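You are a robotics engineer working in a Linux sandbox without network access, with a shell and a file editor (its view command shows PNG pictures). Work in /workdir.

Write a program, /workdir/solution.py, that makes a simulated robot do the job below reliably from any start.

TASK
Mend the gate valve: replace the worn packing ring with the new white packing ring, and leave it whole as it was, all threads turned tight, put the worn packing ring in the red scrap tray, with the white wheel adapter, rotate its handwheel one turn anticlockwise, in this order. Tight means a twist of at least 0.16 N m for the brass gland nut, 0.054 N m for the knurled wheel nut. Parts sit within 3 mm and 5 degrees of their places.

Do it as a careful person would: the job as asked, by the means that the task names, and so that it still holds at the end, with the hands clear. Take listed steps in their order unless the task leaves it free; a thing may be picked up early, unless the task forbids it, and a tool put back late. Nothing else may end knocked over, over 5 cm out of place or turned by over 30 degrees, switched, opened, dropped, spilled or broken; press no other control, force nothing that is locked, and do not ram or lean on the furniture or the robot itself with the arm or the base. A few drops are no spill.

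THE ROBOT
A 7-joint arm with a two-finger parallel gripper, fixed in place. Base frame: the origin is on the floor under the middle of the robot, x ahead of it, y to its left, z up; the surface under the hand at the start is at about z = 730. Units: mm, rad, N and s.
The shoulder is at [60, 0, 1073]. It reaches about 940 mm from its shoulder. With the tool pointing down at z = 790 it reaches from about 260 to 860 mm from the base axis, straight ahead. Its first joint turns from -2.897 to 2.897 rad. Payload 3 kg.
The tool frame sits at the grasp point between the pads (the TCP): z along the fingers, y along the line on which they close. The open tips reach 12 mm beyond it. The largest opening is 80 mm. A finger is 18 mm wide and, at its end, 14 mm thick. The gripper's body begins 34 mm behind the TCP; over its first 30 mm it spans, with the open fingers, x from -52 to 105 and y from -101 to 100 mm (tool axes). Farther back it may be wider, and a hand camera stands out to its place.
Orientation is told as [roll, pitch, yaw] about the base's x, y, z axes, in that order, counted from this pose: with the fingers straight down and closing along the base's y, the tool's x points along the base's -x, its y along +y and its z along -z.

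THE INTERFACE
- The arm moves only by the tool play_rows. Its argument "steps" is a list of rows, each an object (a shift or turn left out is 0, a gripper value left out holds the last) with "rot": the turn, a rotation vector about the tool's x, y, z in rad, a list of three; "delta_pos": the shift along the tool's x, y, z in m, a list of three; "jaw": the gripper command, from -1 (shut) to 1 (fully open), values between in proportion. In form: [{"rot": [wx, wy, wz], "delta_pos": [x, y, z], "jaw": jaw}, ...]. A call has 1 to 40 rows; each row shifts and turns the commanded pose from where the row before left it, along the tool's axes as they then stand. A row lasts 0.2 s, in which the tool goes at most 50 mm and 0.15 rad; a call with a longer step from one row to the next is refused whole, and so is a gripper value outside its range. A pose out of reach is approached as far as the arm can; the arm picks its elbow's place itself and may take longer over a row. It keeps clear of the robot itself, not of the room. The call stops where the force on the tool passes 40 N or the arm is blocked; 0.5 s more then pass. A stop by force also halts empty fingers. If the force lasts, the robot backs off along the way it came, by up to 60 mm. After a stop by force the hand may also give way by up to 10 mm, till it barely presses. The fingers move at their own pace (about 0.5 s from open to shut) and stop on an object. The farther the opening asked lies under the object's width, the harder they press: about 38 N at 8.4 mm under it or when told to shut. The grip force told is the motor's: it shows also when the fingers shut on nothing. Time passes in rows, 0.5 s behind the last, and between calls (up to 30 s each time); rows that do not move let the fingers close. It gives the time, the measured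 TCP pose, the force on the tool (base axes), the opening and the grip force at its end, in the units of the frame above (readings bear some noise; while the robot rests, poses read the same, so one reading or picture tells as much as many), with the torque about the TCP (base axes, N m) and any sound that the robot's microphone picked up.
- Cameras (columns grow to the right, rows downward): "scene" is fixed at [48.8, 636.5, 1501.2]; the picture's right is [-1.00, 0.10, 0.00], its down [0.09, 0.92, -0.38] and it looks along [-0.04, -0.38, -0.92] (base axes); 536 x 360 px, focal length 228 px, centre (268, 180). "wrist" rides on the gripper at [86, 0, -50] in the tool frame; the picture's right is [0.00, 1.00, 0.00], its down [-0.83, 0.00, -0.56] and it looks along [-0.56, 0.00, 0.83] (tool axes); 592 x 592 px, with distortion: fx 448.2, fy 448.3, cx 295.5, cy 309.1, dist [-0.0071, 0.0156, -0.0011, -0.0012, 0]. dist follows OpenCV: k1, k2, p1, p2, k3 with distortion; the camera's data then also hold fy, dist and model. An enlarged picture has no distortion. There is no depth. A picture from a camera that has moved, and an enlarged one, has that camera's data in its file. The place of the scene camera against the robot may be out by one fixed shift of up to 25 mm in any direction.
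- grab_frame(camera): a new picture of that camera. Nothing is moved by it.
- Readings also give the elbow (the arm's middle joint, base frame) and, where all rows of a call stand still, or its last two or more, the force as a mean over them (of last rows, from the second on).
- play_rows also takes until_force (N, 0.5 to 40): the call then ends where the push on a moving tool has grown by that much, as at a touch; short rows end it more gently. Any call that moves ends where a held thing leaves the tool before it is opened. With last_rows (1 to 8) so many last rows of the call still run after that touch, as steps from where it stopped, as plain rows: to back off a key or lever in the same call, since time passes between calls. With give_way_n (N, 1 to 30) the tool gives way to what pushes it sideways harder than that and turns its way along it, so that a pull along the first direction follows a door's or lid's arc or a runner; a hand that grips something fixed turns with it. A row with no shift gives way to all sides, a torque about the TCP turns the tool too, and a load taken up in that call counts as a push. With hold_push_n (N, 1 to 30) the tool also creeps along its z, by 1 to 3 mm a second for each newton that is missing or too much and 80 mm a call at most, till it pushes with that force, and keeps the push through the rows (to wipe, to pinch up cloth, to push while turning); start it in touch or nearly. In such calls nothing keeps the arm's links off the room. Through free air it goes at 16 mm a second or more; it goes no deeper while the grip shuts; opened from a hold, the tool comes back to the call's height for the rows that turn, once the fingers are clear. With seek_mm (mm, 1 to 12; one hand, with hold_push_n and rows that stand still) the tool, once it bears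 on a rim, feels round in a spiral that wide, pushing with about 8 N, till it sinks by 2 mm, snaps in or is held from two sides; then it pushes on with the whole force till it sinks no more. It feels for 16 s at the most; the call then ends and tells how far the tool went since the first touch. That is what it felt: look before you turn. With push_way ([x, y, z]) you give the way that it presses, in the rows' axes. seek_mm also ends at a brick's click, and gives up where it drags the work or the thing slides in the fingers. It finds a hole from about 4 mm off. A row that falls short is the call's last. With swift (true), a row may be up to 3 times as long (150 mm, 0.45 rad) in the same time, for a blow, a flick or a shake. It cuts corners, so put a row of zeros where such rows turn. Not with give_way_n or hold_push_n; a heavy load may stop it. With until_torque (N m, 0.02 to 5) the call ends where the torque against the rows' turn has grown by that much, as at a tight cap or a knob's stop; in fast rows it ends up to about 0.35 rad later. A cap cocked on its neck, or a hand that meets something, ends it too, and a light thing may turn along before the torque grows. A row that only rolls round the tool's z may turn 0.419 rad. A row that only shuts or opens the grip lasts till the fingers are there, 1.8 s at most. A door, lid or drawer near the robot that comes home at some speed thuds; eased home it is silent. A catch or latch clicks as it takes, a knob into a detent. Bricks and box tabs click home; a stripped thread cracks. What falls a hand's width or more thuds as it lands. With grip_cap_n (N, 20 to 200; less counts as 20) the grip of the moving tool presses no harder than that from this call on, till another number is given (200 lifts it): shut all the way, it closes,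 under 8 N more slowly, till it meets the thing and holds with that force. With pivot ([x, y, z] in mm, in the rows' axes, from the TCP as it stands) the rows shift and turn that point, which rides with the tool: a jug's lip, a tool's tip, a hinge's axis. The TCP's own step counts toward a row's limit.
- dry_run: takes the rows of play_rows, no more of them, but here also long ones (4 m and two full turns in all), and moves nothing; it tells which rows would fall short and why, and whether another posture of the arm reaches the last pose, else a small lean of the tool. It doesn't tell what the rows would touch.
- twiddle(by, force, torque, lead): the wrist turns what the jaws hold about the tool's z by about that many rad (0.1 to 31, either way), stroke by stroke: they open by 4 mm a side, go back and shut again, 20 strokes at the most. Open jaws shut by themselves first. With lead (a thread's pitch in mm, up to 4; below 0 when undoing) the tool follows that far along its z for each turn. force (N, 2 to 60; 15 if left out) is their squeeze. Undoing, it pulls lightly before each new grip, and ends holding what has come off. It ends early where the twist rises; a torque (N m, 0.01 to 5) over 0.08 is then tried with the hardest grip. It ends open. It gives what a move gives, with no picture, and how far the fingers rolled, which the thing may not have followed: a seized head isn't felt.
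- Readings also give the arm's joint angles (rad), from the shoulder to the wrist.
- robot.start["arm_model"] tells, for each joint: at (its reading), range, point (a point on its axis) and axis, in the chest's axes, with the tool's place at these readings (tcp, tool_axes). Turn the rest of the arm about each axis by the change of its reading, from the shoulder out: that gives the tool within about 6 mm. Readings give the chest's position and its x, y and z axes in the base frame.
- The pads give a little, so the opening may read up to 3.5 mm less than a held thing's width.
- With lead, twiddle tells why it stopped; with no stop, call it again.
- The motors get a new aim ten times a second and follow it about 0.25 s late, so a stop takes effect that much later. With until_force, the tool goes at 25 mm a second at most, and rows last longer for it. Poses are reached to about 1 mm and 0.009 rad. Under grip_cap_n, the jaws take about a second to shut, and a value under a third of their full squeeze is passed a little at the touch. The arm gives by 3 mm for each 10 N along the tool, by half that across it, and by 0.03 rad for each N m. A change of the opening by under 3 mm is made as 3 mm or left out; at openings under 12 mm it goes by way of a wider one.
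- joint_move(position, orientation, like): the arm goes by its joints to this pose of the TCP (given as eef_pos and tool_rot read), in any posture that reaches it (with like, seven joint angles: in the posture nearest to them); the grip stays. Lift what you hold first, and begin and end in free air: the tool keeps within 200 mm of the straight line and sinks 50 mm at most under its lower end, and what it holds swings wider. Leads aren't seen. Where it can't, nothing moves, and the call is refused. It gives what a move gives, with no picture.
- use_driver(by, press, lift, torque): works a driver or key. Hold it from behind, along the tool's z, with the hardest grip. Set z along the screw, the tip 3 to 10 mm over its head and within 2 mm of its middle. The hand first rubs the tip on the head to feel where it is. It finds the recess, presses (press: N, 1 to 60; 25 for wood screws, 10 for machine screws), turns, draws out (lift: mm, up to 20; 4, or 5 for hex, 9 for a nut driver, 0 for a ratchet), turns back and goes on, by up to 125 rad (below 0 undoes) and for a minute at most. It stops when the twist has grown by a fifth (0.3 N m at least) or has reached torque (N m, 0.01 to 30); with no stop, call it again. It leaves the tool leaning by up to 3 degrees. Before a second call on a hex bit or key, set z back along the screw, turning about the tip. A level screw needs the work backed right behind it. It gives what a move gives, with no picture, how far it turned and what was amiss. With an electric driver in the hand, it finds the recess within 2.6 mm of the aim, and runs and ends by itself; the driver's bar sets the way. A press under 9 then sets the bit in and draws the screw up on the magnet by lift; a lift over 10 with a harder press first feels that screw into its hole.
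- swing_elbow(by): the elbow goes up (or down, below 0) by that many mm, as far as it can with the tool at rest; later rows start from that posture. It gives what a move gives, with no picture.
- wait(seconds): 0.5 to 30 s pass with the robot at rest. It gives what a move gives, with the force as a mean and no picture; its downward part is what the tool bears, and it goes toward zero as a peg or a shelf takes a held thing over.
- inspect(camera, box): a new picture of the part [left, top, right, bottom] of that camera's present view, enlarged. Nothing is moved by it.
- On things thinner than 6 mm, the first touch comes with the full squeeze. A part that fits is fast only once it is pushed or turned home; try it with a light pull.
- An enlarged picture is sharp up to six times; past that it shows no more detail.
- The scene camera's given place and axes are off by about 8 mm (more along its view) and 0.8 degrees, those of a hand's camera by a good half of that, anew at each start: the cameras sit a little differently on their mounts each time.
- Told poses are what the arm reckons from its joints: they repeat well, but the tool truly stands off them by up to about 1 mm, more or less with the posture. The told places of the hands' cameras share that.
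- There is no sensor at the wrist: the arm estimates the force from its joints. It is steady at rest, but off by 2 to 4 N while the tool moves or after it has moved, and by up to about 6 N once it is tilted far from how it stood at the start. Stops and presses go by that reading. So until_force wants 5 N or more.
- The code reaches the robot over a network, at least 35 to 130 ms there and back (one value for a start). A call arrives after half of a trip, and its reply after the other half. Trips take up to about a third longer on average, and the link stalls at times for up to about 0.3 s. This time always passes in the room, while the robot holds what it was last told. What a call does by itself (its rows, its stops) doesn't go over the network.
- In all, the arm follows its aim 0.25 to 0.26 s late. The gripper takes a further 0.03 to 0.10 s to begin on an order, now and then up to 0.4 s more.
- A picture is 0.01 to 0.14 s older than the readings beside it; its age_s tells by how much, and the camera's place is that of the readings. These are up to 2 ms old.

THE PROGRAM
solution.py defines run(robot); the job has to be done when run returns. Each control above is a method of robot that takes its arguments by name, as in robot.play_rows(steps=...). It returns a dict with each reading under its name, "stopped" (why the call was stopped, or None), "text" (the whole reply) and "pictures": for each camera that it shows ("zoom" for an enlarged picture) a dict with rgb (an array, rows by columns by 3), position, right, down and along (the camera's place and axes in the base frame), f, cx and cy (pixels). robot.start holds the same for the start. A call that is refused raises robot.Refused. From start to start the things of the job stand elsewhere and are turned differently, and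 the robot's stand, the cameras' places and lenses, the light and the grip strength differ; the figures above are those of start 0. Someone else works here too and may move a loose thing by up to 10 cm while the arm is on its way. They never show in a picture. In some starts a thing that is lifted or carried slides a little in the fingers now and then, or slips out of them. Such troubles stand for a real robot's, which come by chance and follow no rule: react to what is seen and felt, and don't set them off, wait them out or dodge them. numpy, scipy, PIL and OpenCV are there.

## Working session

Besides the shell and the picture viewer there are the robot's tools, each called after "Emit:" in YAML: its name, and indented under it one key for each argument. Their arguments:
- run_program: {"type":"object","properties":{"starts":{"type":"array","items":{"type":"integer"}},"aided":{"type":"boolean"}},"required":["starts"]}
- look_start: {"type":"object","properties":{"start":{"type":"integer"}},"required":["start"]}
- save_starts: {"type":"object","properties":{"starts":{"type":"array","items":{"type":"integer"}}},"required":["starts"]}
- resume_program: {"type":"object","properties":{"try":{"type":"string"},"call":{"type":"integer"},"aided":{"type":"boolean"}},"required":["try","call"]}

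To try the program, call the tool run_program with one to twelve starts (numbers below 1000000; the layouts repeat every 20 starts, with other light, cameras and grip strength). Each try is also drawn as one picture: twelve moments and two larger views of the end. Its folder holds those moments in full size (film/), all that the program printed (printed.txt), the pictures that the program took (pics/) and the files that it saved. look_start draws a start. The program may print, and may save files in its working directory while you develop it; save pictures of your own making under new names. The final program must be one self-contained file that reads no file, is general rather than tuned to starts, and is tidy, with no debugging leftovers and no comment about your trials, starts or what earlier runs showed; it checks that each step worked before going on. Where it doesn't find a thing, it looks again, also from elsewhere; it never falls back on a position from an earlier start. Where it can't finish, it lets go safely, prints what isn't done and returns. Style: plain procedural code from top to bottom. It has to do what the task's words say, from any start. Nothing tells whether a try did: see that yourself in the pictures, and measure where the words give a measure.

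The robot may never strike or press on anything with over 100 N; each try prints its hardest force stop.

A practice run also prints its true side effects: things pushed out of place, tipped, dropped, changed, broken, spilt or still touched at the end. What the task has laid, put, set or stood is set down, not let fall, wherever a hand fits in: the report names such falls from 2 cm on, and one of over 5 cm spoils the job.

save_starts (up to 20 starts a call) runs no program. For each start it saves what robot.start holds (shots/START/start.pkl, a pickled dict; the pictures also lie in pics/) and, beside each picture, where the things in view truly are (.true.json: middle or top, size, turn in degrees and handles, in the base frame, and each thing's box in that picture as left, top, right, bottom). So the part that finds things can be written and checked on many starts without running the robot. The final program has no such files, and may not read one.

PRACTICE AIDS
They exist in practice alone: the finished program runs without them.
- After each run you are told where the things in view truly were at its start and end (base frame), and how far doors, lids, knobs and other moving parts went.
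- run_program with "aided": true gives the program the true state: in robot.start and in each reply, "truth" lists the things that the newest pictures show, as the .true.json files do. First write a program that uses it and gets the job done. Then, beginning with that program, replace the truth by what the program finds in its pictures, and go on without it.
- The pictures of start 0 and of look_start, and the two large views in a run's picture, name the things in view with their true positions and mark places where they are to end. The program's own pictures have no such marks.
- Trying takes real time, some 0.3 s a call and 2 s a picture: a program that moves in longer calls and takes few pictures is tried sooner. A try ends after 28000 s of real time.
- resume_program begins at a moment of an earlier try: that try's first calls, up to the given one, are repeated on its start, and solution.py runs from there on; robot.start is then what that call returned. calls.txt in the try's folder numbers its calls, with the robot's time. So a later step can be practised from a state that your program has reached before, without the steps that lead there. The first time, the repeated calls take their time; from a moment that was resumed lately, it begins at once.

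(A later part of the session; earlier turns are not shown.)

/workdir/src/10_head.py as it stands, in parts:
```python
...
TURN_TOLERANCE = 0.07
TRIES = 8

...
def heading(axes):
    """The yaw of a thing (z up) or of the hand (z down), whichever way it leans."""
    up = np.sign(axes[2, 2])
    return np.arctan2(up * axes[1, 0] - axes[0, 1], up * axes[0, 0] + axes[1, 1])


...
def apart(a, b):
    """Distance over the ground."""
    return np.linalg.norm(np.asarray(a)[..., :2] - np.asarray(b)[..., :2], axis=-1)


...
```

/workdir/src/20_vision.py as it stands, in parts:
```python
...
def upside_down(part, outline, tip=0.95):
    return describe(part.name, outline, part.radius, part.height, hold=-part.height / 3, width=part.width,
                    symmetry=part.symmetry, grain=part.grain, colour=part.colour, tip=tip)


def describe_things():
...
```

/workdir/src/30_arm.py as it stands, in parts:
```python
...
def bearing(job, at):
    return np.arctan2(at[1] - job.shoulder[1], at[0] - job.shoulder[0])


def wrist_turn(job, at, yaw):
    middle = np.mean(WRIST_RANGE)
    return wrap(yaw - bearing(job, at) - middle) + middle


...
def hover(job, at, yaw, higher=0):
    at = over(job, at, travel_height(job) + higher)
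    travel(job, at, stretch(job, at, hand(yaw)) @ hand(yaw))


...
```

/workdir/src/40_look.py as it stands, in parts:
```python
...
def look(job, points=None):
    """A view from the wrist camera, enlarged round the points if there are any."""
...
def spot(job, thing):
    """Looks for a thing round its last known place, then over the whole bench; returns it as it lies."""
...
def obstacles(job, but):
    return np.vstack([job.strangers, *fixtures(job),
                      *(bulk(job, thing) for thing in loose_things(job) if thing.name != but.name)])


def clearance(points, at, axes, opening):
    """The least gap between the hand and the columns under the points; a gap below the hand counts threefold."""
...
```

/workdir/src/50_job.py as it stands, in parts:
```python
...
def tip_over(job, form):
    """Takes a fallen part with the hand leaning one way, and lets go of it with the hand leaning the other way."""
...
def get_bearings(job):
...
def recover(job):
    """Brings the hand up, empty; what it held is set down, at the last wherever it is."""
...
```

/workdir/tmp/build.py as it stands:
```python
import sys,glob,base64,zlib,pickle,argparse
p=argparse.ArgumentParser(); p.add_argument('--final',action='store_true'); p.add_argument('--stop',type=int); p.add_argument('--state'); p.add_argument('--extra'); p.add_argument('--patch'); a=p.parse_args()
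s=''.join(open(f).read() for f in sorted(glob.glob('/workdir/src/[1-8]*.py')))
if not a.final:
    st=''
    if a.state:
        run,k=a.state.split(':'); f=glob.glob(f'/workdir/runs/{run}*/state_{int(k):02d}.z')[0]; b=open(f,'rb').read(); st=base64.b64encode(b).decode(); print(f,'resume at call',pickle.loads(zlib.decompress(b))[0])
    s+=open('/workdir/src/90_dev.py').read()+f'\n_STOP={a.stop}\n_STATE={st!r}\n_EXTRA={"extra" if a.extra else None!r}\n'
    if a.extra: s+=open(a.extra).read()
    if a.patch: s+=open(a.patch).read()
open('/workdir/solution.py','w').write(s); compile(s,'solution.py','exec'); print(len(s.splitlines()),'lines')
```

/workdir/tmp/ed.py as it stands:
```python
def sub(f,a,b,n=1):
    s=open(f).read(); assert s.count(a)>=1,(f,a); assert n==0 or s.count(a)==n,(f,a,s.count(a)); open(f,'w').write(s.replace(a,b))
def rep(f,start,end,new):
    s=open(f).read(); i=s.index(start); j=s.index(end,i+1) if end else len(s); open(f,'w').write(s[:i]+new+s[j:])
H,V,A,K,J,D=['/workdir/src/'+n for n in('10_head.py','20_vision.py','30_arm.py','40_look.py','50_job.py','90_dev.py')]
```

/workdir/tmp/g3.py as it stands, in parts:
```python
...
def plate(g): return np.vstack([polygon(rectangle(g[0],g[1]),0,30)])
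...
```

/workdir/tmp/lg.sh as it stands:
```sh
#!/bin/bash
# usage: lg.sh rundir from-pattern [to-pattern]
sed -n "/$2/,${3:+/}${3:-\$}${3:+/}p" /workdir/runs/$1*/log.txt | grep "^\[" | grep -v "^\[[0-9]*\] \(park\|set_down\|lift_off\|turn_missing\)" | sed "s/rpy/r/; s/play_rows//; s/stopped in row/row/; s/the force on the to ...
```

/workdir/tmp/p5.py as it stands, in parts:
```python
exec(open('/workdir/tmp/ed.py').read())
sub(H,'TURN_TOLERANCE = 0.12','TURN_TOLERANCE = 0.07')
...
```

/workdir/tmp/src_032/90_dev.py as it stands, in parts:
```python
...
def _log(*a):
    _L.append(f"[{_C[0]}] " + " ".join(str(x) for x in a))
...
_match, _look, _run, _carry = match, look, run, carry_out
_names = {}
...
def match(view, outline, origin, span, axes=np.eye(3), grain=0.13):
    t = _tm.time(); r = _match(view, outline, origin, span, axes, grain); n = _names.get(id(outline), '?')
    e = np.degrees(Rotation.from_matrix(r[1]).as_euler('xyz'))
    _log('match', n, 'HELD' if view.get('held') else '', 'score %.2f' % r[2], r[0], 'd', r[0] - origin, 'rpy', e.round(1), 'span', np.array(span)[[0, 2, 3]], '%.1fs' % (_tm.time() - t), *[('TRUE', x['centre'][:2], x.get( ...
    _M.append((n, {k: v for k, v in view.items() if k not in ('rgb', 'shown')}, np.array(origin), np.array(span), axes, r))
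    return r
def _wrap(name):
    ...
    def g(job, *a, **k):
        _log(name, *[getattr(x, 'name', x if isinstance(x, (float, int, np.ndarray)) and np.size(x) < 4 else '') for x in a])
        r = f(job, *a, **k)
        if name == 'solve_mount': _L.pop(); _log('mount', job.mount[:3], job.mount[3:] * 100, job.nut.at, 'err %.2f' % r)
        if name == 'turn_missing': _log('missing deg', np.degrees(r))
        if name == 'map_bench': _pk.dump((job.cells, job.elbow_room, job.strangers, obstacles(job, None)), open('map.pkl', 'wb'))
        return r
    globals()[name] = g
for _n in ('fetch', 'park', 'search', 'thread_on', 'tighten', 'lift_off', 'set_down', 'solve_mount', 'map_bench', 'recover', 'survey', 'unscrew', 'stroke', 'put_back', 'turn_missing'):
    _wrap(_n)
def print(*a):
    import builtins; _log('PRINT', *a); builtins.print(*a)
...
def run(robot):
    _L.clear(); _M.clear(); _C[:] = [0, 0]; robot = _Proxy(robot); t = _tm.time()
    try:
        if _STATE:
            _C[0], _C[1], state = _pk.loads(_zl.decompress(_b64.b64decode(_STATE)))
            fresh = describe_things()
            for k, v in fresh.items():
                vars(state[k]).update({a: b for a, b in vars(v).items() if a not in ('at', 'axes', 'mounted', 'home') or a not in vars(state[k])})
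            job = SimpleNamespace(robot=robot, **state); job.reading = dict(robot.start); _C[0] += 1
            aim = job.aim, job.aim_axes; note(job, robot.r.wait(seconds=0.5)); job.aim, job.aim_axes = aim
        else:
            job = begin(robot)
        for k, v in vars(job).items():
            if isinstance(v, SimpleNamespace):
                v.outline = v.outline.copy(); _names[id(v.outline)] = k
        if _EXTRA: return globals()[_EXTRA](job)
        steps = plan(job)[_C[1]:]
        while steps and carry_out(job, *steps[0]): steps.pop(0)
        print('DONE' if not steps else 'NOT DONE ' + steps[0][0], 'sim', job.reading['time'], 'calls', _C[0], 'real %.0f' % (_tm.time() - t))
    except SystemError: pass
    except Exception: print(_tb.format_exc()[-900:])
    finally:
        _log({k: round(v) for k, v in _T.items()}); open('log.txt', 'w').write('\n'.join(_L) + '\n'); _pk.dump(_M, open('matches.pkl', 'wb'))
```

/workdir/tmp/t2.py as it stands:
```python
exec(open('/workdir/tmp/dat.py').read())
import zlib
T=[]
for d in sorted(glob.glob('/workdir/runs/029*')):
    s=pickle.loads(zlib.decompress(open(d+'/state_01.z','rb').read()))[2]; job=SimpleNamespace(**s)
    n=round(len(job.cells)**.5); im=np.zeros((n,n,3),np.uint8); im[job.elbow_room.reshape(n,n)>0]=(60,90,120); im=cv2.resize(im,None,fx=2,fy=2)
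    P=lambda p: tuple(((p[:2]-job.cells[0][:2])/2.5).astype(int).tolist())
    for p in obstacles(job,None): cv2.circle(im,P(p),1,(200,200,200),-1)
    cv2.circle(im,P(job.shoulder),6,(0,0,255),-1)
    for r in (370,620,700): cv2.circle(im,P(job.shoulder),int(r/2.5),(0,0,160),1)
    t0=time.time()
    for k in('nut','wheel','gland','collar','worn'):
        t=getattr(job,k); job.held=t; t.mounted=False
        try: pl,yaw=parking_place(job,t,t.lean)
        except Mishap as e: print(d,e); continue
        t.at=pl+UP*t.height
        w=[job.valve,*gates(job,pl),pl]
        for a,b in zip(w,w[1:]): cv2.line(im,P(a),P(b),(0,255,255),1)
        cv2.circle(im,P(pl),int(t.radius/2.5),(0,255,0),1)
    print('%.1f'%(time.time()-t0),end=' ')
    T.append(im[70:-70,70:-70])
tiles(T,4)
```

```bash
cd /workdir && sed -i 's/obstacles(job, None)/obstacles(job, job.plate)/; s/obstacles(job,None)/obstacles(job,job.plate)/' src/90_dev.py tmp/t2.py && cat > tmp/p6.py <<'EOF'
exec(open('/workdir/tmp/ed.py').read())
sub(D,"'stroke', 'put_back', 'turn_missing'):","'stroke', 'put_back', 'turn_missing', 'tip_over', 'how_it_lies'):")
sub(D,"_names[id(v.outline)] = k\n","_names[id(v.outline)] = k\n                for i, f in enumerate(v.fallen): _names[id(f.outline)] = k + '/' + ('side' if f.symmetry == np.pi else 'down')\n")
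sub(D,"_KEY.get(n, '?')","_KEY.get(n.split('/')[0], '?')")
sub(D,"        if name == 'turn_missing'","        if name == 'how_it_lies': _log('LIES', r and _names.get(id(r.outline)))\n        if name == 'turn_missing'")
sub(D,"def print(*a):","""_bg = best_grip
def best_grip(job, thing, places, floor, points, leans):
    t = _tm.time(); r = _bg(job, thing, places, floor, points, leans)
    _log('grip', r[0], 'wrist %.2f lean %.2f roll %.2f open %.0f room %.1f %.1fs' % (wrist_turn(job, r[0], heading(r[1])), np.arcsin(r[1][2, 0]), r[1][2, 1], r[2], clearance(points, *r), _tm.time() - t))
    return r
_pp = parking_place
def parking_place(job, thing, lean):
    t = _tm.time(); r = _pp(job, thing, lean)
    _log('place', r[0], ((r[0] - job.valve) @ job.plate.axes)[:2], 'r %.0f wrist %.2f lean %.2f %.1fs' % (apart(r[0], job.shoulder), wrist_turn(job, *r), lean, _tm.time() - t))
    return r
def print(*a):""")
EOF
python3 tmp/p6.py; cat > tmp/t5.py <<'EOF'
exec(open('/workdir/tmp/dat.py').read())
import zlib
for d in sorted(glob.glob('/workdir/runs/032*')):
    s=pickle.loads(zlib.decompress(open(d+'/state_06.z','rb').read()))[2]; job=SimpleNamespace(**s)
    for k,v in describe_things().items(): vars(s[k]).update({a:b for a,b in vars(v).items() if a not in ('at','axes','mounted','home')})
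    out=[]
    for t,lean in ((job.gland,.95),(job.wheel,1.3)):
        job.held=t; t0=time.time()
        try:
            pl,yaw=parking_place(job,t,lean); out.append('%s r %.0f wrist %.1f %.1fs'%(((pl-job.valve)@job.plate.axes)[:2].round(),apart(pl,job.shoulder),wrist_turn(job,pl,yaw),time.time()-t0))
        except Mishap as e: out.append('NONE %.1fs'%(time.time()-t0))
    job.held=None
    for k in ('nut','wheel','gland','collar','worn','new','adapter'):
        t=s[k]; t0=time.time(); P=obstacles(job,t)
        at,ax,op=best_grip(job,t,[t.at+t.axes@[sh,0,t.hold] for sh in ((0,10,-10,20,-20) if k=='adapter' else (0,))],t.at[2]-t.height,P,(0,.3,-.3,-.55))
        out.append('%s %.1f/%d/%d'%(k[:3],np.arcsin(ax[2,0]),op-t.width,clearance(P,at,ax,op)))
    print(d[-7:],*out,sep=' | ')
EOF
python3 tmp/t5.py
```

```text
start21 | [203. 188.] r 584 wrist -0.5 0.1s | [366. -80.] r 414 wrist -0.5 0.0s | nut 0.0/20/28 | whe 0.0/20/25 | gla 0.0/20/20 | col 0.0/20/24 | wor 0.3/19/26 | new 0.0/19/23 | ada 0.0/20/16
start29 | [378. -42.] r 545 wrist -0.5 0.4s | [-252. -100.] r 444 wrist 1.3 1.0s | nut 0.0/20/17 | whe 0.0/20/25 | gla 0.0/20/30 | col 0.0/20/27 | wor 0.0/19/18 | new 0.0/19/26 | ada 0.0/20/78
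start31 | [384.  87.] r 575 wrist -0.5 0.3s | [411. -86.] r 432 wrist -0.5 0.0s | nut 0.0/20/26 | whe 0.0/20/36 | gla 0.0/20/26 | col 0.0/20/25 | wor 0.0/19/31 | new 0.0/19/26 | ada 0.0/20/21
start32 | [272. -18.] r 536 wrist -0.5 0.1s | [399. -96.] r 489 wrist 0.0 0.0s | nut 0.0/20/26 | whe 0.0/20/26 | gla 0.0/20/25 | col 0.0/20/25 | wor 0.0/19/20 | new 0.0/19/25 | ada 0.0/20/31
start33 | [ 362. -102.] r 559 wrist 0.0 0.0s | [-264.  -91.] r 546 wrist 1.3 0.1s | nut -0.3/20/22 | whe 0.0/20/26 | gla 0.0/20/25 | col 0.0/20/26 | wor 0.0/19/22 | new 0.0/19/25 | ada 0.0/20/74
start34 | [ 300. -111.] r 454 wrist -0.5 0.2s | [ 314. -104.] r 467 wrist -0.5 0.1s | nut 0.0/20/26 | whe 0.0/20/28 | gla 0.0/20/28 | col 0.0/20/27 | wor 0.0/19/26 | new 0.0/19/24 | ada 0.0/20/72
start35 | [287. -94.] r 471 wrist -0.5 0.2s | [290. -98.] r 469 wrist -0.5 0.0s | nut 0.0/20/22 | whe 0.0/20/25 | gla 0.0/20/29 | col 0.0/20/28 | wor 0.0/19/28 | new 0.0/19/24 | ada 0.0/20/100
start37 | [364.  22.] r 554 wrist -0.5 0.4s | [344. -99.] r 443 wrist -0.5 0.0s | nut 0.0/20/18 | whe 0.0/20/37 | gla 0.0/20/24 | col 0.0/20/29 | wor 0.0/19/22 | new 0.0/19/27 | ada 0.0/20/100
start38 | [308. -60.] r 401 wrist -0.5 0.1s | [322.  -4.] r 459 wrist -0.5 0.0s | nut 0.0/20/35 | whe 0.0/20/35 | gla 0.0/20/25 | col 0.0/20/22 | wor 0.0/19/18 | new 0.0/19/23 | ada 0.0/20/6
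start39 | [266. -99.] r 444 wrist -0.5 0.2s | [280. -92.] r 457 wrist -0.5 0.0s | nut 0.0/20/21 | whe 0.0/20/26 | gla 0.0/20/25 | col 0.0/20/27 | wor 0.0/19/14 | new 0.0/19/23 | ada 0.0/20/26
start42 | [  25. -102.] r 522 wrist 2.0 0.1s | [-303.  -87.] r 704 wrist 2.0 0.1s | nut 0.0/20/26 | whe 0.0/20/27 | gla 0.0/20/26 | col 0.0/20/29 | wor 0.0/19/52 | new 0.0/19/25 | ada 0.0/20/20
start48 | [297. -57.] r 499 wrist -0.5 0.2s | [322. -75.] r 495 wrist -0.5 0.1s | nut 0.0/20/22 | whe 0.0/20/28 | gla 0.0/20/24 | col 0.0/20/25 | wor 0.0/19/27 | new 0.0/19/23 | ada 0.0/20/11
```

```bash
cd /workdir && cat > tmp/e5.py <<'EOF'

def state(job, part, tag):
    hover(job, part.at, bearing(job, part.at)); look(job)
    k = [n for n, v in vars(job).items() if v is part][0]
    t = [(x.get('centre'), x.get('foot_top_z'), x.get('tilt')) for x in _TR if _KEY[k] in x['name'] and 'centre' in x]
    print(tag, k, t, 't', job.reading['time'])
def extra(job):
    get_bearings(job)
    seed = int(job.robot.start['pictures']['wrist']['rgb'].sum()); rng = np.random.default_rng(seed)
    for part in (job.nut, job.wheel, job.gland, job.collar, job.worn):
        if not _carry(job, 'off', take_off, part): return
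        if part is job.worn and rng.random() < .5: continue
        try:
            up = upside_down(part, part.outline, 1.3 if part is job.wheel else .95); up.at, up.axes, up.squeeze = part.at, part.axes, part.squeeze
            _names[id(up.outline)] = _names[id(part.outline)]
            yaw = tip_over(job, up); part.at = up.at
            if part in (job.nut, job.gland) and rng.random() < .6:
                form = spot(job, part); form.shunned = (yaw + np.pi,)
                tip_over(job, form); part.at = form.at
        except (Mishap, job.robot.Refused) as e:
            print('SETUP', e); recover(job)
        state(job, part, 'TOPPLED')
        _log('STEP right', part.name)
        _carry(job, 'right', search, part)
        state(job, part, 'AFTER')
EOF
sed -i 's/^TRIES = 8/TRIES = 8/' src/10_head.py; echo 'TRIES = 4' > tmp/patch_tries.py; python3 tmp/build.py --extra tmp/e5.py --patch tmp/patch_tries.py
```

```text
1521 lines
```

Emit:
run_program:
  starts: [1,2,9,14,17,18]
  aided: true

```text
start 1: the program ran to its end; ended at 813 s after 675 calls; force stops 8, the hardest at 40 N; side effects: none; picture: runs/033_start1/film.png
truly, at the start (base frame, mm): white packing ring middle [465.0, 350.0, 748.0], turned -90.0 degrees; brass gland nut middle [445.0, 80.0, 824.0], turned -90.0 degrees; red practice handwheel middle [445.0, 80.0, 855.0], turned -90.0 degrees; knurled wheel nut middle [445.0, 80.0, 866.0], turned -90.0 degrees; red scrap tray top [576.0, 210.0, 734.0], turned 145.0 degrees; white wheel adapter middle [545.0, 11.0, 760.0], turned 108.0 degrees; brass valve stem middle [445.0, 80.0, 839.0], turned to -0.0 degrees (shut 0.0, open 1440.0); red scrap tray middle [576.0, 210.0, 743.0], turned 145.0 degrees
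truly, at the end (base frame, mm): white packing ring middle [465.0, 350.0, 748.0], turned -90.0 degrees; brass gland ring middle [445.0, 80.0, 829.0], turned -90.0 degrees; brass gland nut middle [416.0, -92.0, 761.0], turned 86.0 degrees; red practice handwheel middle [585.0, -125.0, 735.0], turned -105.0 degrees; worn packing ring middle [445.0, 80.0, 822.0], turned -90.0 degrees; red scrap tray top [576.0, 210.0, 734.0], turned 145.0 degrees; white wheel adapter middle [545.0, 11.0, 760.0], turned 108.0 degrees; brass valve stem middle [445.0, 80.0, 839.0], turned to 0.0 degrees (shut 0.0, open 1440.0); red scrap tray middle [576.0, 210.0, 743.0], turned 145.0 degrees; leaflet middle [787.0, 172.0, 863.0], turned -98.0 degrees
truly, parts that move: brass valve stem turns from 0 (shut) to 1440 (open) degrees: -0 at the start, -0 to -0 on the way, 0 at the end; blue kit box inner wall turns from 90 (shut) to 0 (open) degrees: 0 at the start, 0 to 0 on the way, 0 at the end; blue kit box wall top turns from 90 (shut) to 0 (open) degrees: 0 at the start, 0 to 0 on the way, 0 at the end; blue kit box right front ear turns from 90 (shut) to 0 (open) degrees: 0 at the start, 0 to 0 on the way, 0 at the end; blue kit box front wall turns from 90 (shut) to 0 (open) degrees: -0 at the start, -0 to -0 on the way, -0 at the end
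SETUP the arm fell short of its aim (stopped in row 6: the force on the tool passed its limit at 40 N (the readings are from after the stop); the commanded pose is now the measured one)
TOPPLED nut [([389.0, -186.0, 737.0], [730.0, 744.0], 180)] t 269.9
Trouble with 'right': the arm fell short of its aim (stopped in row 6: the force on the tool passed its limit at 40 N (the readings are from after the stop); the commanded pose is now the measured one).
Trouble with 'right': the arm fell short of its aim (stopped in row 6: the force on the tool passed its limit at 40 N (the readings are from after the stop); the commanded pose is now the measured one).
Trouble with 'right': the arm fell short of its aim (stopped in row 6: the force on the tool passed its limit at 40 N (the readings are from after the stop); the commanded pose is now the measured one).
Trouble with 'right': the arm fell short of its aim (stopped in row 6: the force on the tool passed its limit at 40 N (the readings are from after the stop); the commanded pose is now the measured one).
AFTER nut [([389.0, -186.0, 737.0], [730.0, 744.0], 180)] t 515.6
TOPPLED wheel [([370.0, -252.0, 735.0], [730.0, 741.0], 180)] t 603.9
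AFTER wheel [([585.0, -125.0, 735.0], [730.0, 741.0], 0)] t 655.8
SETUP the arm fell short of its aim (out of reach)
While recovering: the arm fell short of its aim (out of reach).
While recovering: the arm fell short of its aim (out of reach).
While recovering: the arm fell short of its aim (out of reach).

                      ~~~~~~~~~~~~~~~~~^^^^^
  File "solution.py", line 1517, in extra
    state(job, part, 'TOPPLED')
    ~~~~~^^^^^^^^^^^^^^^^^^^^^^
  File "solution.py", line 1498, in state
    hover(job, part.at, bearing(job, part.at)); look(job)
    ~~~~~^^^^^^^^^^^^^^^^^^^^^^^^^^^^^^^^^^^^^
  File "solution.py", line 572, in hover
    travel(job, at, stretch(job, at, hand(yaw)) @ hand(yaw))
    ~~~~~~^^^^^^^^^^^^^^^^^^^^^^^^^^^^^^^^^^^^^^^^^^^^^^^^^^
  File "solution.py", line 564, in travel
    go(job, over(job, at, max(travel_height(job), to[2] - job.bench)), turned, pace=30 if job.held else 45)
    ~~^^^^^^^^^^^^^^^^^^^^^^^^^^^^^^^^^^^^^^^^^^^^^^^^^^^^^^^^^^^^^^^^^^^^^^^^^^^^^^^^^^^^^^^^^^^^^^^^^^^^^
  File "solution.py", line 511, in go
    raise Mishap(f"the arm fell short of its aim ({stop or 'out of reach'})")
<run_path>.Mishap: the arm fell short of its aim (out of reach)

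start 2: the program ran to its end; ended at 687 s after 609 calls; force stops 5, the hardest at 40 N; side effects: none; picture: runs/033_start2/film.png
truly, at the start (base frame, mm): white packing ring middle [187.0, 753.0, 748.0], turned -45.0 degrees; brass gland nut middle [364.0, 548.0, 824.0], turned -45.0 degrees; red practice handwheel middle [364.0, 548.0, 855.0], turned -45.0 degrees; knurled wheel nut middle [364.0, 548.0, 866.0], turned -45.0 degrees; red scrap tray top [155.0, 586.0, 734.0], turned 147.0 degrees; white wheel adapter middle [597.0, 516.0, 760.0], turned 27.0 degrees; brass valve stem middle [364.0, 548.0, 839.0], turned to -0.0 degrees (shut 0.0, open 1440.0)
truly, at the end (base frame, mm): white packing ring middle [187.0, 753.0, 748.0], turned -45.0 degrees; brass gland nut middle [314.0, 438.0, 743.0], turned -29.0 degrees; red practice handwheel middle [574.0, 360.0, 735.0], turned -112.0 degrees; knurled wheel nut middle [544.0, 340.0, 737.0], turned -92.0 degrees; worn packing ring middle [545.0, 197.0, 734.0], turned -52.0 degrees; red scrap tray top [155.0, 586.0, 734.0], turned 147.0 degrees; white wheel adapter middle [597.0, 516.0, 760.0], turned 27.0 degrees; yellow ring carton middle [795.0, 145.0, 739.0], turned 35.0 degrees; blue kit box inner wall middle [881.0, 88.0, 731.0], turned to 0.0 degrees (shut 90.0, open 0.0); blue kit box wall top middle [897.0, 72.0, 731.0], turned to 0.0 degrees (shut 90.0, open 0.0); blue kit box front wall middle [914.0, 56.0, 731.0], turned to -0.0 degrees (shut 90.0, open 0.0)
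truly, parts that move: brass valve stem turns from 0 (shut) to 1440 (open) degrees: -0 at the start, -0 to 2.4 on the way, 1.6 at the end; blue kit box inner wall turns from 90 (shut) to 0 (open) degrees: 0 at the start, 0 to 0 on the way, 0 at the end; blue kit box wall top turns from 90 (shut) to 0 (open) degrees: 0 at the start, 0 to 0 on the way, 0 at the end; blue kit box front wall turns from 90 (shut) to 0 (open) degrees: -0 at the start, -0 to -0 on the way, -0 at the end; blue kit box right front ear turns from 90 (shut) to 0 (open) degrees: 0 at the start, 0 to 0 on the way, 0 at the end
SETUP the arm fell short of its aim (stopped in row 5: the force on the tool passed its limit at 40 N (the readings are from after the stop); the commanded pose is now the measured one)
TOPPLED nut [([545.0, 341.0, 737.0], [730.0, 744.0], 180)] t 245.8
Trouble with 'right': the arm fell short of its aim (stopped in row 5: the force on the tool passed its limit at 40 N (the readings are from after the stop); the commanded pose is now the measured one).
Trouble with 'right': the arm fell short of its aim (stopped in row 5: the force on the tool passed its limit at 40 N (the readings are from after the stop); the commanded pose is now the measured one).
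Trouble with 'right': the arm fell short of its aim (stopped in row 5: the force on the tool passed its limit at 40 N (the readings are from after the stop); the commanded pose is now the measured one).
Trouble with 'right': the arm fell short of its aim (stopped in row 5: the force on the tool passed its limit at 40 N (the readings are from after the stop); the commanded pose is now the measured one).
AFTER nut [([545.0, 341.0, 737.0], [730.0, 744.0], 180)] t 319.1
TOPPLED wheel [([574.0, 360.0, 735.0], [730.0, 741.0], 180)] t 397.5
AFTER wheel [([574.0, 360.0, 735.0], [730.0, 741.0], 180)] t 403.5
SETUP the arm does not reach its aim
TOPPLED gland [([314.0, 438.0, 743.0], [730.0, 756.0], 0)] t 526.6
AFTER gland [([314.0, 438.0, 743.0], [730.0, 756.0], 0)] t 536.1
SETUP the arm does not reach its aim
TOPPLED collar [([373.0, 389.0, 733.0], [730.0, 737.0], 0)] t 591.2
AFTER collar [([373.0, 389.0, 733.0], [730.0, 737.0], 0)] t 598.1
TOPPLED worn [([545.0, 197.0, 734.0], [730.0, 738.0], 180)] t 680.0
AFTER worn [([545.0, 197.0, 734.0], [730.0, 738.0], 180)] t 686.9

start 9: the program ran to its end; ended at 1652 s after 1180 calls; force stops 5, the hardest at 45 N; side effects: none; picture: runs/033_start9/film.png
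truly, at the start (base frame, mm): white packing ring middle [187.0, 541.0, 748.0], turned -45.0 degrees; brass gland nut middle [364.0, 336.0, 824.0], turned -45.0 degrees; red practice handwheel middle [364.0, 336.0, 855.0], turned -45.0 degrees; knurled wheel nut middle [364.0, 336.0, 866.0], turned -45.0 degrees; red scrap tray top [341.0, 548.0, 734.0], turned 3.0 degrees; white wheel adapter middle [607.0, 139.0, 760.0], turned 6.0 degrees; red scrap tray middle [341.0, 548.0, 743.0], turned 3.0 degrees
truly, at the end (base frame, mm): white packing ring middle [187.0, 541.0, 748.0], turned -45.0 degrees; brass gland ring middle [280.0, 302.0, 737.0], turned -56.0 degrees; brass gland nut middle [376.0, 181.0, 743.0], turned -50.0 degrees; red practice handwheel middle [565.0, 13.0, 743.0], turned 41.0 degrees; knurled wheel nut middle [549.0, -10.0, 737.0], turned 109.0 degrees; worn packing ring middle [220.0, 340.0, 734.0], turned -134.0 degrees; red scrap tray top [341.0, 548.0, 734.0], turned 3.0 degrees; white wheel adapter middle [607.0, 139.0, 760.0], turned 6.0 degrees; brass valve stem middle [364.0, 336.0, 839.0], turned to 3.1 degrees (shut 0.0, open 1440.0); red scrap tray middle [341.0, 548.0, 743.0], turned 3.0 degrees
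truly, parts that move: brass valve stem turns from 0 (shut) to 1440 (open) degrees: -0 at the start, -0 to 3.1 on the way, 3.1 at the end; blue kit box inner wall turns from 90 (shut) to 0 (open) degrees: 0 at the start, 0 to 0 on the way, 0 at the end; blue kit box right front ear turns from 90 (shut) to 0 (open) degrees: 0 at the start, 0 to 0 on the way, 0 at the end; blue kit box wall top turns from 90 (shut) to 0 (open) degrees: 0 at the start, 0 to 0 on the way, 0 at the end; blue kit box front wall turns from 90 (shut) to 0 (open) degrees: -0 at the start, -0 to -0 on the way, -0 at the end; blue kit box left front ear turns from 90 (shut) to 0 (open) degrees: 0 at the start, 0 to 0 on the way, 0 at the end; blue kit box right side turns from 90 (shut) to 0 (open) degrees: 0 at the start, 0 to 0 on the way, 0 at the end; blue kit box left side turns from 90 (shut) to 0 (open) degrees: 0 at the start, 0 to 0 on the way, 0 at the end
SETUP the arm fell short of its aim (stopped in row 5: the force on the tool passed its limit at 40 N (the readings are from after the stop); the commanded pose is now the measured one)
TOPPLED nut [([549.0, -10.0, 737.0], [730.0, 744.0], 180)] t 285.6
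Trouble with 'right': the arm fell short of its aim (stopped in row 5: the force on the tool passed its limit at 45 N (the readings are from after the stop); the commanded pose is now the measured one).
Trouble with 'right': the arm fell short of its aim (stopped in row 5: the force on the tool passed its limit at 40 N (the readings are from after the stop); the commanded pose is now the measured one).
Trouble with 'right': the arm fell short of its aim (stopped in row 5: the force on the tool passed its limit at 40 N (the readings are from after the stop); the commanded pose is now the measured one).
Trouble with 'right': the arm fell short of its aim (stopped in row 5: the force on the tool passed its limit at 40 N (the readings are from after the stop); the commanded pose is now the measured one).
AFTER nut [([549.0, -10.0, 737.0], [730.0, 744.0], 180)] t 464.8
TOPPLED wheel [([565.0, 13.0, 743.0], [726.0, 759.0], 163)] t 554.5
AFTER wheel [([565.0, 13.0, 743.0], [726.0, 759.0], 163)] t 561.0
TOPPLED gland [([239.0, 320.0, 742.0], [724.0, 760.0], 90)] t 724.5
AFTER gland [([376.0, 181.0, 743.0], [730.0, 756.0], 0)] t 806.1
TOPPLED collar [([280.0, 302.0, 737.0], [727.0, 747.0], 90)] t 896.8
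Trouble with 'right': the gland ring is nowhere to be seen.
Trouble with 'right': the arm fell short of its aim (out of reach).
Trouble with 'right': the arm fell short of its aim (out of reach).
Trouble with 'right': the arm fell short of its aim (out of reach).
AFTER collar [([280.0, 302.0, 737.0], [727.0, 747.0], 90)] t 1534.2
TOPPLED worn [([220.0, 340.0, 734.0], [730.0, 738.0], 180)] t 1643.6
AFTER worn [([220.0, 340.0, 734.0], [730.0, 738.0], 180)] t 1651.7

start 14: the program ran to its end; ended at 2672 s after 1957 calls; force stops 5, the hardest at 40 N; side effects: none; picture: runs/033_start14/film.png
truly, at the start (base frame, mm): white packing ring middle [187.0, 612.0, 748.0], turned -45.0 degrees; brass gland nut middle [364.0, 407.0, 824.0], turned -45.0 degrees; red practice handwheel middle [364.0, 407.0, 855.0], turned -45.0 degrees; knurled wheel nut middle [364.0, 407.0, 866.0], turned -45.0 degrees; red scrap tray top [342.0, 583.0, 734.0], turned -127.0 degrees; white wheel adapter middle [613.0, 257.0, 760.0], turned 145.0 degrees; brass valve stem middle [364.0, 407.0, 839.0], turned to -0.0 degrees (shut 0.0, open 1440.0); red scrap tray middle [342.0, 583.0, 743.0], turned -127.0 degrees; leaflet middle [554.0, 704.0, 863.0], turned -40.0 degrees
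truly, at the end (base frame, mm): white packing ring middle [187.0, 612.0, 748.0], turned -45.0 degrees; worn packing ring middle [279.0, 322.0, 734.0], turned 115.0 degrees; red scrap tray top [342.0, 583.0, 734.0], turned -127.0 degrees; white wheel adapter middle [613.0, 257.0, 760.0], turned 145.0 degrees; brass valve stem middle [364.0, 407.0, 839.0], turned to 1.9 degrees (shut 0.0, open 1440.0); red scrap tray middle [342.0, 583.0, 743.0], turned -127.0 degrees
truly, parts that move: brass valve stem turns from 0 (shut) to 1440 (open) degrees: -0 at the start, -0 to 2.4 on the way, 1.9 at the end; blue kit box inner wall turns from 90 (shut) to 0 (open) degrees: 0 at the start, 0 to 0 on the way, 0 at the end; blue kit box wall top turns from 90 (shut) to 0 (open) degrees: 0 at the start, 0 to 0 on the way, 0 at the end; blue kit box front wall turns from 90 (shut) to 0 (open) degrees: -0 at the start, -0 to -0 on the way, -0 at the end; blue kit box left front ear turns from 90 (shut) to 0 (open) degrees: 0 at the start, 0 to 0 on the way, 0 at the end; blue kit box right front ear turns from 90 (shut) to 0 (open) degrees: 0 at the start, 0 to 0 on the way, 0 at the end; blue kit box right side turns from 90 (shut) to 0 (open) degrees: 0 at the start, 0 to 0 on the way, 0 at the end
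SETUP the arm fell short of its aim (stopped in row 6: the force on the tool passed its limit at 40 N (the readings are from after the stop); the commanded pose is now the measured one)
TOPPLED nut [([483.0, 131.0, 737.0], [730.0, 744.0], 180)] t 254.6
Trouble with 'right': the arm fell short of its aim (stopped in row 5: the force on the tool passed its limit at 40 N (the readings are from after the stop); the commanded pose is now the measured one).
Trouble with 'right': the arm fell short of its aim (stopped in row 5: the force on the tool passed its limit at 40 N (the readings are from after the stop); the commanded pose is now the measured one).
Trouble with 'right': the arm fell short of its aim (stopped in row 5: the force on the tool passed its limit at 40 N (the readings are from after the stop); the commanded pose is now the measured one).
Trouble with 'right': the arm fell short of its aim (stopped in row 5: the force on the tool passed its limit at 40 N (the readings are from after the stop); the commanded pose is now the measured one).
AFTER nut [([483.0, 131.0, 737.0], [730.0, 744.0], 180)] t 375.9
TOPPLED wheel [([516.0, 96.0, 756.0], [730.0, 782.0], 90)] t 450.3
Trouble with 'right': the handwheel is nowhere to be seen.
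Trouble with 'right': the handwheel is nowhere to be seen.
Trouble with 'right': the arm fell short of its aim (out of reach).
Trouble with 'right': the handwheel is nowhere to be seen.
AFTER wheel [([516.0, 96.0, 756.0], [730.0, 782.0], 90)] t 691.5
TOPPLED gland [([588.0, 41.0, 743.0], [730.0, 756.0], 180)] t 891.4
Trouble with 'right': the gland nut does not stand up.
Trouble with 'right': the gland nut does not stand up.
AFTER gland [([588.0, 41.0, 743.0], [730.0, 756.0], 0)] t 1442.5
TOPPLED collar [([601.0, 122.0, 737.0], [727.0, 747.0], 90)] t 1528.5
Trouble with 'right': the gland ring is nowhere to be seen.
Trouble with 'right': the arm fell short of its aim (out of reach).
Trouble with 'right': the gland ring is nowhere to be seen.
Trouble with 'right': the gland ring is nowhere to be seen.
AFTER collar [([601.0, 122.0, 737.0], [727.0, 747.0], 90)] t 2563.0
TOPPLED worn [([279.0, 322.0, 734.0], [730.0, 738.0], 0)] t 2662.2
AFTER worn [([279.0, 322.0, 734.0], [730.0, 738.0], 0)] t 2671.6

start 17: the program ran to its end; ended at 898 s after 697 calls; force stops 6, the hardest at 40 N; side effects: none; picture: runs/033_start17/film.png
truly, at the start (base frame, mm): white packing ring middle [152.0, 576.0, 748.0], turned -45.0 degrees; brass gland nut middle [329.0, 371.0, 824.0], turned -45.0 degrees; red practice handwheel middle [329.0, 371.0, 855.0], turned -45.0 degrees; knurled wheel nut middle [329.0, 371.0, 866.0], turned -45.0 degrees; red scrap tray top [376.0, 513.0, 734.0], turned -147.0 degrees; white wheel adapter middle [752.0, 231.0, 760.0], turned -163.0 degrees; red scrap tray middle [376.0, 513.0, 743.0], turned -147.0 degrees
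truly, at the end (base frame, mm): white packing ring middle [152.0, 576.0, 748.0], turned -45.0 degrees; brass gland ring middle [539.0, 152.0, 733.0], turned -34.0 degrees; brass gland nut middle [209.0, 336.0, 743.0], turned -173.0 degrees; red practice handwheel middle [442.0, 138.0, 756.0], turned -101.0 degrees; knurled wheel nut middle [466.0, 155.0, 739.0], turned 81.0 degrees; worn packing ring middle [559.0, 276.0, 734.0], turned -100.0 degrees; red scrap tray top [376.0, 513.0, 734.0], turned -147.0 degrees; leaflet middle [596.0, 591.0, 863.0], turned -46.0 degrees; red scrap tray middle [376.0, 513.0, 743.0], turned -147.0 degrees; yellow ring carton middle [760.0, -32.0, 739.0], turned 35.0 degrees
truly, parts that move: brass valve stem turns from 0 (shut) to 1440 (open) degrees: -0 at the start, -0 to 8.3 on the way, 8.3 at the end; blue kit box inner wall turns from 90 (shut) to 0 (open) degrees: 0 at the start, 0 to 0 on the way, 0 at the end; blue kit box wall top turns from 90 (shut) to 0 (open) degrees: 0 at the start, 0 to 0 on the way, 0 at the end; blue kit box right front ear turns from 90 (shut) to 0 (open) degrees: 0 at the start, 0 to 0 on the way, 0 at the end; blue kit box left front ear turns from 90 (shut) to 0 (open) degrees: 0 at the start, 0 to 0 on the way, 0 at the end; blue kit box front wall turns from 90 (shut) to 0 (open) degrees: -0 at the start, -0 to -0 on the way, -0 at the end
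SETUP the wheel nut slipped out of the fingers
TOPPLED nut [([466.0, 155.0, 739.0], [730.0, 747.0], 90)] t 215.7
Trouble with 'right': the arm fell short of its aim (stopped in row 6: the force on the tool passed its limit at 40 N (the readings are from after the stop); the commanded pose is now the measured one).
Trouble with 'right': the arm fell short of its aim (stopped in row 6: the force on the tool passed its limit at 40 N (the readings are from after the stop); the commanded pose is now the measured one).
Trouble with 'right': the arm fell short of its aim (stopped in row 6: the force on the tool passed its limit at 40 N (the readings are from after the stop); the commanded pose is now the measured one).
Trouble with 'right': the arm fell short of its aim (stopped in row 6: the force on the tool passed its limit at 40 N (the readings are from after the stop); the commanded pose is now the measured one).
AFTER nut [([466.0, 155.0, 739.0], [730.0, 747.0], 90)] t 319.4
TOPPLED wheel [([442.0, 138.0, 756.0], [718.0, 794.0], 90)] t 399.4
Trouble with 'right': the handwheel is nowhere to be seen.
Trouble with 'right': the handwheel is nowhere to be seen.
Trouble with 'right': the arm fell short of its aim (out of reach).
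Trouble with 'right': the handwheel is nowhere to be seen.
AFTER wheel [([442.0, 138.0, 756.0], [718.0, 794.0], 90)] t 637.8
SETUP the arm fell short of its aim (out of reach)
TOPPLED gland [([209.0, 336.0, 743.0], [730.0, 756.0], 0)] t 752.5
AFTER gland [([209.0, 336.0, 743.0], [730.0, 756.0], 0)] t 764.2
TOPPLED collar [([539.0, 152.0, 733.0], [730.0, 737.0], 180)] t 842.8
AFTER collar [([539.0, 152.0, 733.0], [730.0, 737.0], 180)] t 850.2

start 18: the program ran to its end; ended at 212 s after 156 calls; force stops 0; side effects: none; picture: runs/033_start18/film.png
truly, at the start (base frame, mm): brass gland nut middle [223.0, 477.0, 824.0], turned -45.0 degrees; red practice handwheel middle [223.0, 477.0, 855.0], turned -45.0 degrees; knurled wheel nut middle [223.0, 477.0, 866.0], turned -45.0 degrees; red scrap tray top [262.0, 613.0, 734.0], turned 19.0 degrees; white wheel adapter middle [387.0, 505.0, 760.0], turned 88.0 degrees; brass valve stem middle [223.0, 477.0, 839.0], turned to -0.0 degrees (shut 0.0, open 1440.0); red scrap tray middle [262.0, 613.0, 743.0], turned 19.0 degrees; leaflet middle [466.0, 710.0, 863.0], turned -50.0 degrees
truly, at the end (base frame, mm): brass gland nut middle [223.0, 477.0, 824.0], turned -45.0 degrees; red practice handwheel middle [223.0, 477.0, 855.0], turned -45.0 degrees; knurled wheel nut middle [231.0, 320.0, 739.0], turned -7.0 degrees; red scrap tray top [262.0, 613.0, 734.0], turned 19.0 degrees; white wheel adapter middle [387.0, 505.0, 760.0], turned 88.0 degrees; brass valve stem middle [223.0, 477.0, 839.0], turned to 0.0 degrees (shut 0.0, open 1440.0); red scrap tray middle [262.0, 613.0, 743.0], turned 19.0 degrees; leaflet middle [466.0, 710.0, 863.0], turned -50.0 degrees
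truly, parts that move: brass valve stem turns from 0 (shut) to 1440 (open) degrees: -0 at the start, -0 to -0 on the way, 0 at the end
SETUP the arm fell short of its aim (out of reach)
While recovering: the arm fell short of its aim (out of reach).
While recovering: the arm fell short of its aim (out of reach).
While recovering: the arm fell short of its aim (out of reach).

                      ~~~~~~~~~~~~~~~~~^^^^^
  File "solution.py", line 1517, in extra
    state(job, part, 'TOPPLED')
    ~~~~~^^^^^^^^^^^^^^^^^^^^^^
  File "solution.py", line 1498, in state
    hover(job, part.at, bearing(job, part.at)); look(job)
    ~~~~~^^^^^^^^^^^^^^^^^^^^^^^^^^^^^^^^^^^^^
  File "solution.py", line 572, in hover
    travel(job, at, stretch(job, at, hand(yaw)) @ hand(yaw))
    ~~~~~~^^^^^^^^^^^^^^^^^^^^^^^^^^^^^^^^^^^^^^^^^^^^^^^^^^
  File "solution.py", line 564, in travel
    go(job, over(job, at, max(travel_height(job), to[2] - job.bench)), turned, pace=30 if job.held else 45)
    ~~^^^^^^^^^^^^^^^^^^^^^^^^^^^^^^^^^^^^^^^^^^^^^^^^^^^^^^^^^^^^^^^^^^^^^^^^^^^^^^^^^^^^^^^^^^^^^^^^^^^^^
  File "solution.py", line 511, in go
    raise Mishap(f"the arm fell short of its aim ({stop or 'out of reach'})")
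<run_path>.Mishap: the arm fell short of its aim (out of reach)
```

```bash
cd /workdir && W=210 tmp/lg.sh 033_start2 "tip_over" "STEP right" | head -24; echo ....; W=210 tmp/lg.sh 033_start2 "STEP right" | head -14; echo ....;  W=210 tmp/lg.sh 033_start18 "tip_over" | head -22
```

```text
[134] tip_over wheel nut
[134] fetch wheel nut
[134] grip [267.47 479.23 746.79] wrist 0.00 lean -0.55 roll 0.00 open 37 room 51.8 0.1s
[137] match nut score 0.90 [266.2 479.46 742.15] d [-1.26 0.23 -2.4 ] r [ 0. 0. 23.] (TRUE, [267.0, 479.0], [730.0, 744.0], -33.0, 0)
[139] match nut score 0.73 [267.63 480.15 744.39] d [ 1.82 1.63 -0.17] r [ 0. 0. 23.] (TRUE, [267.0, 479.0], [730.0, 744.0], -33.0, 0)
[147] {grip_cap_n: 200} t 171.1 [266.3, 478.3, 746.9] [0.005, -0.548, 1.159] F [1.4, 0.1, 0.2] Tz 0.11 w 16.8 stop: 
[149] place [532.93 343.41 730.56] [265.3 -23.25] r 584 wrist -0.50 lean 0.95 0.5s
[162] match nut score 0.42 [542.49 342.09 740.31] d [ 3.1 2.46 -10.25] r [0. 0. 0.] (TRUE, [545.0, 341.0], [730.0, 744.0], -92.0, 180)
[163] match nut score 0.43 [426.26 445.32 760.89] d [-1.09 -6.34 10.33] r [0. 0. 0.] (TRUE, [545.0, 341.0], [730.0, 744.0], -92.0, 180)
[164] match nut score 0.36 [509.68 439.19 760.89] d [-2.74 -5.55 10.34] r [0. 0. 0.] (TRUE, [545.0, 341.0], [730.0, 744.0], -92.0, 180)
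[165] match nut/side score 0.57 [426.83 472.65 723.21] d [ 0.38 18.11 -29.95] r [ 0. 0. 51.3] (TRUE, [545.0, 341.0], [730.0, 744.0], -92.0, 180)
[165] how_it_lies wheel nut wheel nut
[167] match nut score 0.11 [428.59 475.18 716.9 ] d [ 1.75 2.53 -3.71] r [ 0. 0. 51.3] (TRUE, [545.0, 341.0], [730.0, 744.0], -92.0, 180)
[168] match nut/side score 0.24 [424.04 470.15 730.97] d [-2.79 -2.49 7.76] r [ 0. 0. 44.8] (TRUE, [545.0, 341.0], [730.0, 744.0], -92.0, 180)
[169] match nut/down score 0.10 [428.5 471.81 726.04] d [ 1.67 -0.84 5.43] r [ 0. 0. 51.3] (TRUE, [545.0, 341.0], [730.0, 744.0], -92.0, 180)
[169] LIES None
[171] match nut/down score 0.44 [542.33 341.55 744.16] d [ 2.25 1.23 -6.39] r [0. 0. 0.] (TRUE, [545.0, 341.0], [730.0, 744.0], -92.0, 180)
[172] match nut/down score 0.30 [515.56 450.27 741.11] d [ 3.14 5.52 -9.45] r [0. 0. 0.] (TRUE, [545.0, 341.0], [730.0, 744.0], -92.0, 180)
[173] match nut/down score 0.29 [426.78 452.9 750.83] d [1.5 0.55 0.27] r [0. 0. 0.] (TRUE, [545.0, 341.0], [730.0, 744.0], -92.0, 180)
[176] match nut score 0.56 [543.16 342.2 738.85] d [ -1.77 3.27 -11.71] r [0. 0. 0.] (TRUE, [545.0, 341.0], [730.0, 744.0], -92.0, 180)
[177] match nut score 0.41 [435.07 442.1 763.3 ] d [ 7.71 -9.56 12.74] r [0. 0. 0.] (TRUE, [545.0, 341.0], [730.0, 744.0], -92.0, 180)
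[178] match nut score 0.37 [461.11 490.49 744.65] d [-0.83 5.63 -5.91] r [0. 0. 0.] (TRUE, [545.0, 341.0], [730.0, 744.0], -92.0, 180)
[179] match nut/side score 0.52 [418.22 464.16 743.38] d [-4.24 6.97 -9.78] r [ 0. 0. 134.6] (TRUE, [545.0, 341.0], [730.0, 744.0], -92.0, 180)
[180] match nut/side score 0.54 [546.77 335.76 757.39] d [ 1.95 -1.74 4.23] r [ 0. 0. 132.6] (TRUE, [545.0, 341.0], [730.0, 744.0], -92.0, 180)
....
[211] STEP right wheel nut
[211] search wheel nut
[215] match nut score 0.38 [543.47 341.14 740.52] d [ 6.1 -0.02 -10.03] r [0. 0. 0.] (TRUE, [545.0, 341.0], [730.0, 744.0], -92.0, 180)
[216] match nut score 0.46 [424.05 448.7 757.85] d [-1.77 -2.61 7.29] r [0. 0. 0.] (TRUE, [545.0, 341.0], [730.0, 744.0], -92.0, 180)
[217] match nut score 0.36 [461.64 486.87 749.53] d [ 0.04 1.18 -1.02] r [0. 0. 0.] (TRUE, [545.0, 341.0], [730.0, 744.0], -92.0, 180)
[218] match nut/side score 0.64 [441.77 468.41 739.1 ] d [ 2.03 3.26 -14.06] r [ 0. 0. 49.] (TRUE, [545.0, 341.0], [730.0, 744.0], -92.0, 180)
[218] how_it_lies wheel nut wheel nut
[220] match nut score 0.26 [440.53 464.94 743.97] d [-1.24 -3.48 7.47] r [ 0. 0. 49.] (TRUE, [545.0, 341.0], [730.0, 744.0], -92.0, 180)
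[221] match nut/side score 0.65 [439.95 464.59 740.13] d [-1.82 -3.83 1.04] r [ 0. 0. 44.5] (TRUE, [545.0, 341.0], [730.0, 744.0], -92.0, 180)
[222] match nut/down score 0.21 [440.5 465.07 743.01] d [-1.27 -3.34 6.51] r [ 0. 0. 49.] (TRUE, [545.0, 341.0], [730.0, 744.0], -92.0, 180)
[222] LIES nut/side
[222] tip_over wheel nut
[222] fetch wheel nut
[222] grip [439.95 464.59 739.77] wrist -0.11 lean -0.55 roll -0.00 open 38 room -13.8 0.0s
....
[128] tip_over wheel nut
[128] fetch wheel nut
[128] grip [147.85 382. 746.9 ] wrist 0.00 lean -0.55 roll 0.00 open 37 room 61.4 0.1s
[131] match nut score 0.93 [147.5 382.11 743. ] d [-0.35 0.11 -1.67] r [ 0. 0. 21.5] (TRUE, [147.0, 382.0], [730.0, 744.0], -24.0, 0)
[133] swing_elbow {by: 300} t 178.2 [146.6, 382.4, 772.2] [0.0, -0.552, 1.34] F [1.3, -1.8, -0.3] Tz -0.01 w 36.4 [-1. -0.4 2.5 2.6 2.8 0.3 -2.5] stop: 
[134] match nut score 0.80 [147.68 382.21 744.05] d [ 0.33 0.77 -0.62] r [ 0. 0. 21.5] (TRUE, [147.0, 382.0], [730.0, 744.0], -24.0, 0)
[144] {grip_cap_n: 200} t 188.2 [147.2, 380.6, 747.0] [0.002, -0.552, 1.34] F [1.7, -2.1, -1.1] Tz 0.07 w 16.7 stop: 
[146] place [452.8 352.3 730.67] [250.48 76.07] r 528 wrist -0.50 lean 0.95 0.7s
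[147] PRINT SETUP the arm fell short of its aim (out of reach)
[147] recover
[147] place [117.8 442.3 730.67] [-48.77 -99.35] r 446 wrist -0.50 lean -0.55 0.1s
[148] PRINT While recovering: the arm fell short of its aim (out of reach).
[148] place [117.8 442.3 730.67] [-48.77 -99.35] r 446 wrist -0.50 lean -0.55 0.1s
[149] PRINT While recovering: the arm fell short of its aim (out of reach).
[149] place [117.8 442.3 730.67] [-48.77 -99.35] r 446 wrist -0.50 lean -0.55 0.1s
[150] PRINT While recovering: the arm fell short of its aim (out of reach).
[151] {until_force: 6} t 205.1 [294.3, 372.6, 782.7] [0.003, -0.224, 0.726] F [2.6, -1.7, -0.7] Tz 0.12 w 16.6 stop: row 38: F
[156] PRINT 
[156] {: 250, grab_frame: 10, inspect: 36, swing_elbow: 3, wait: 5}
```

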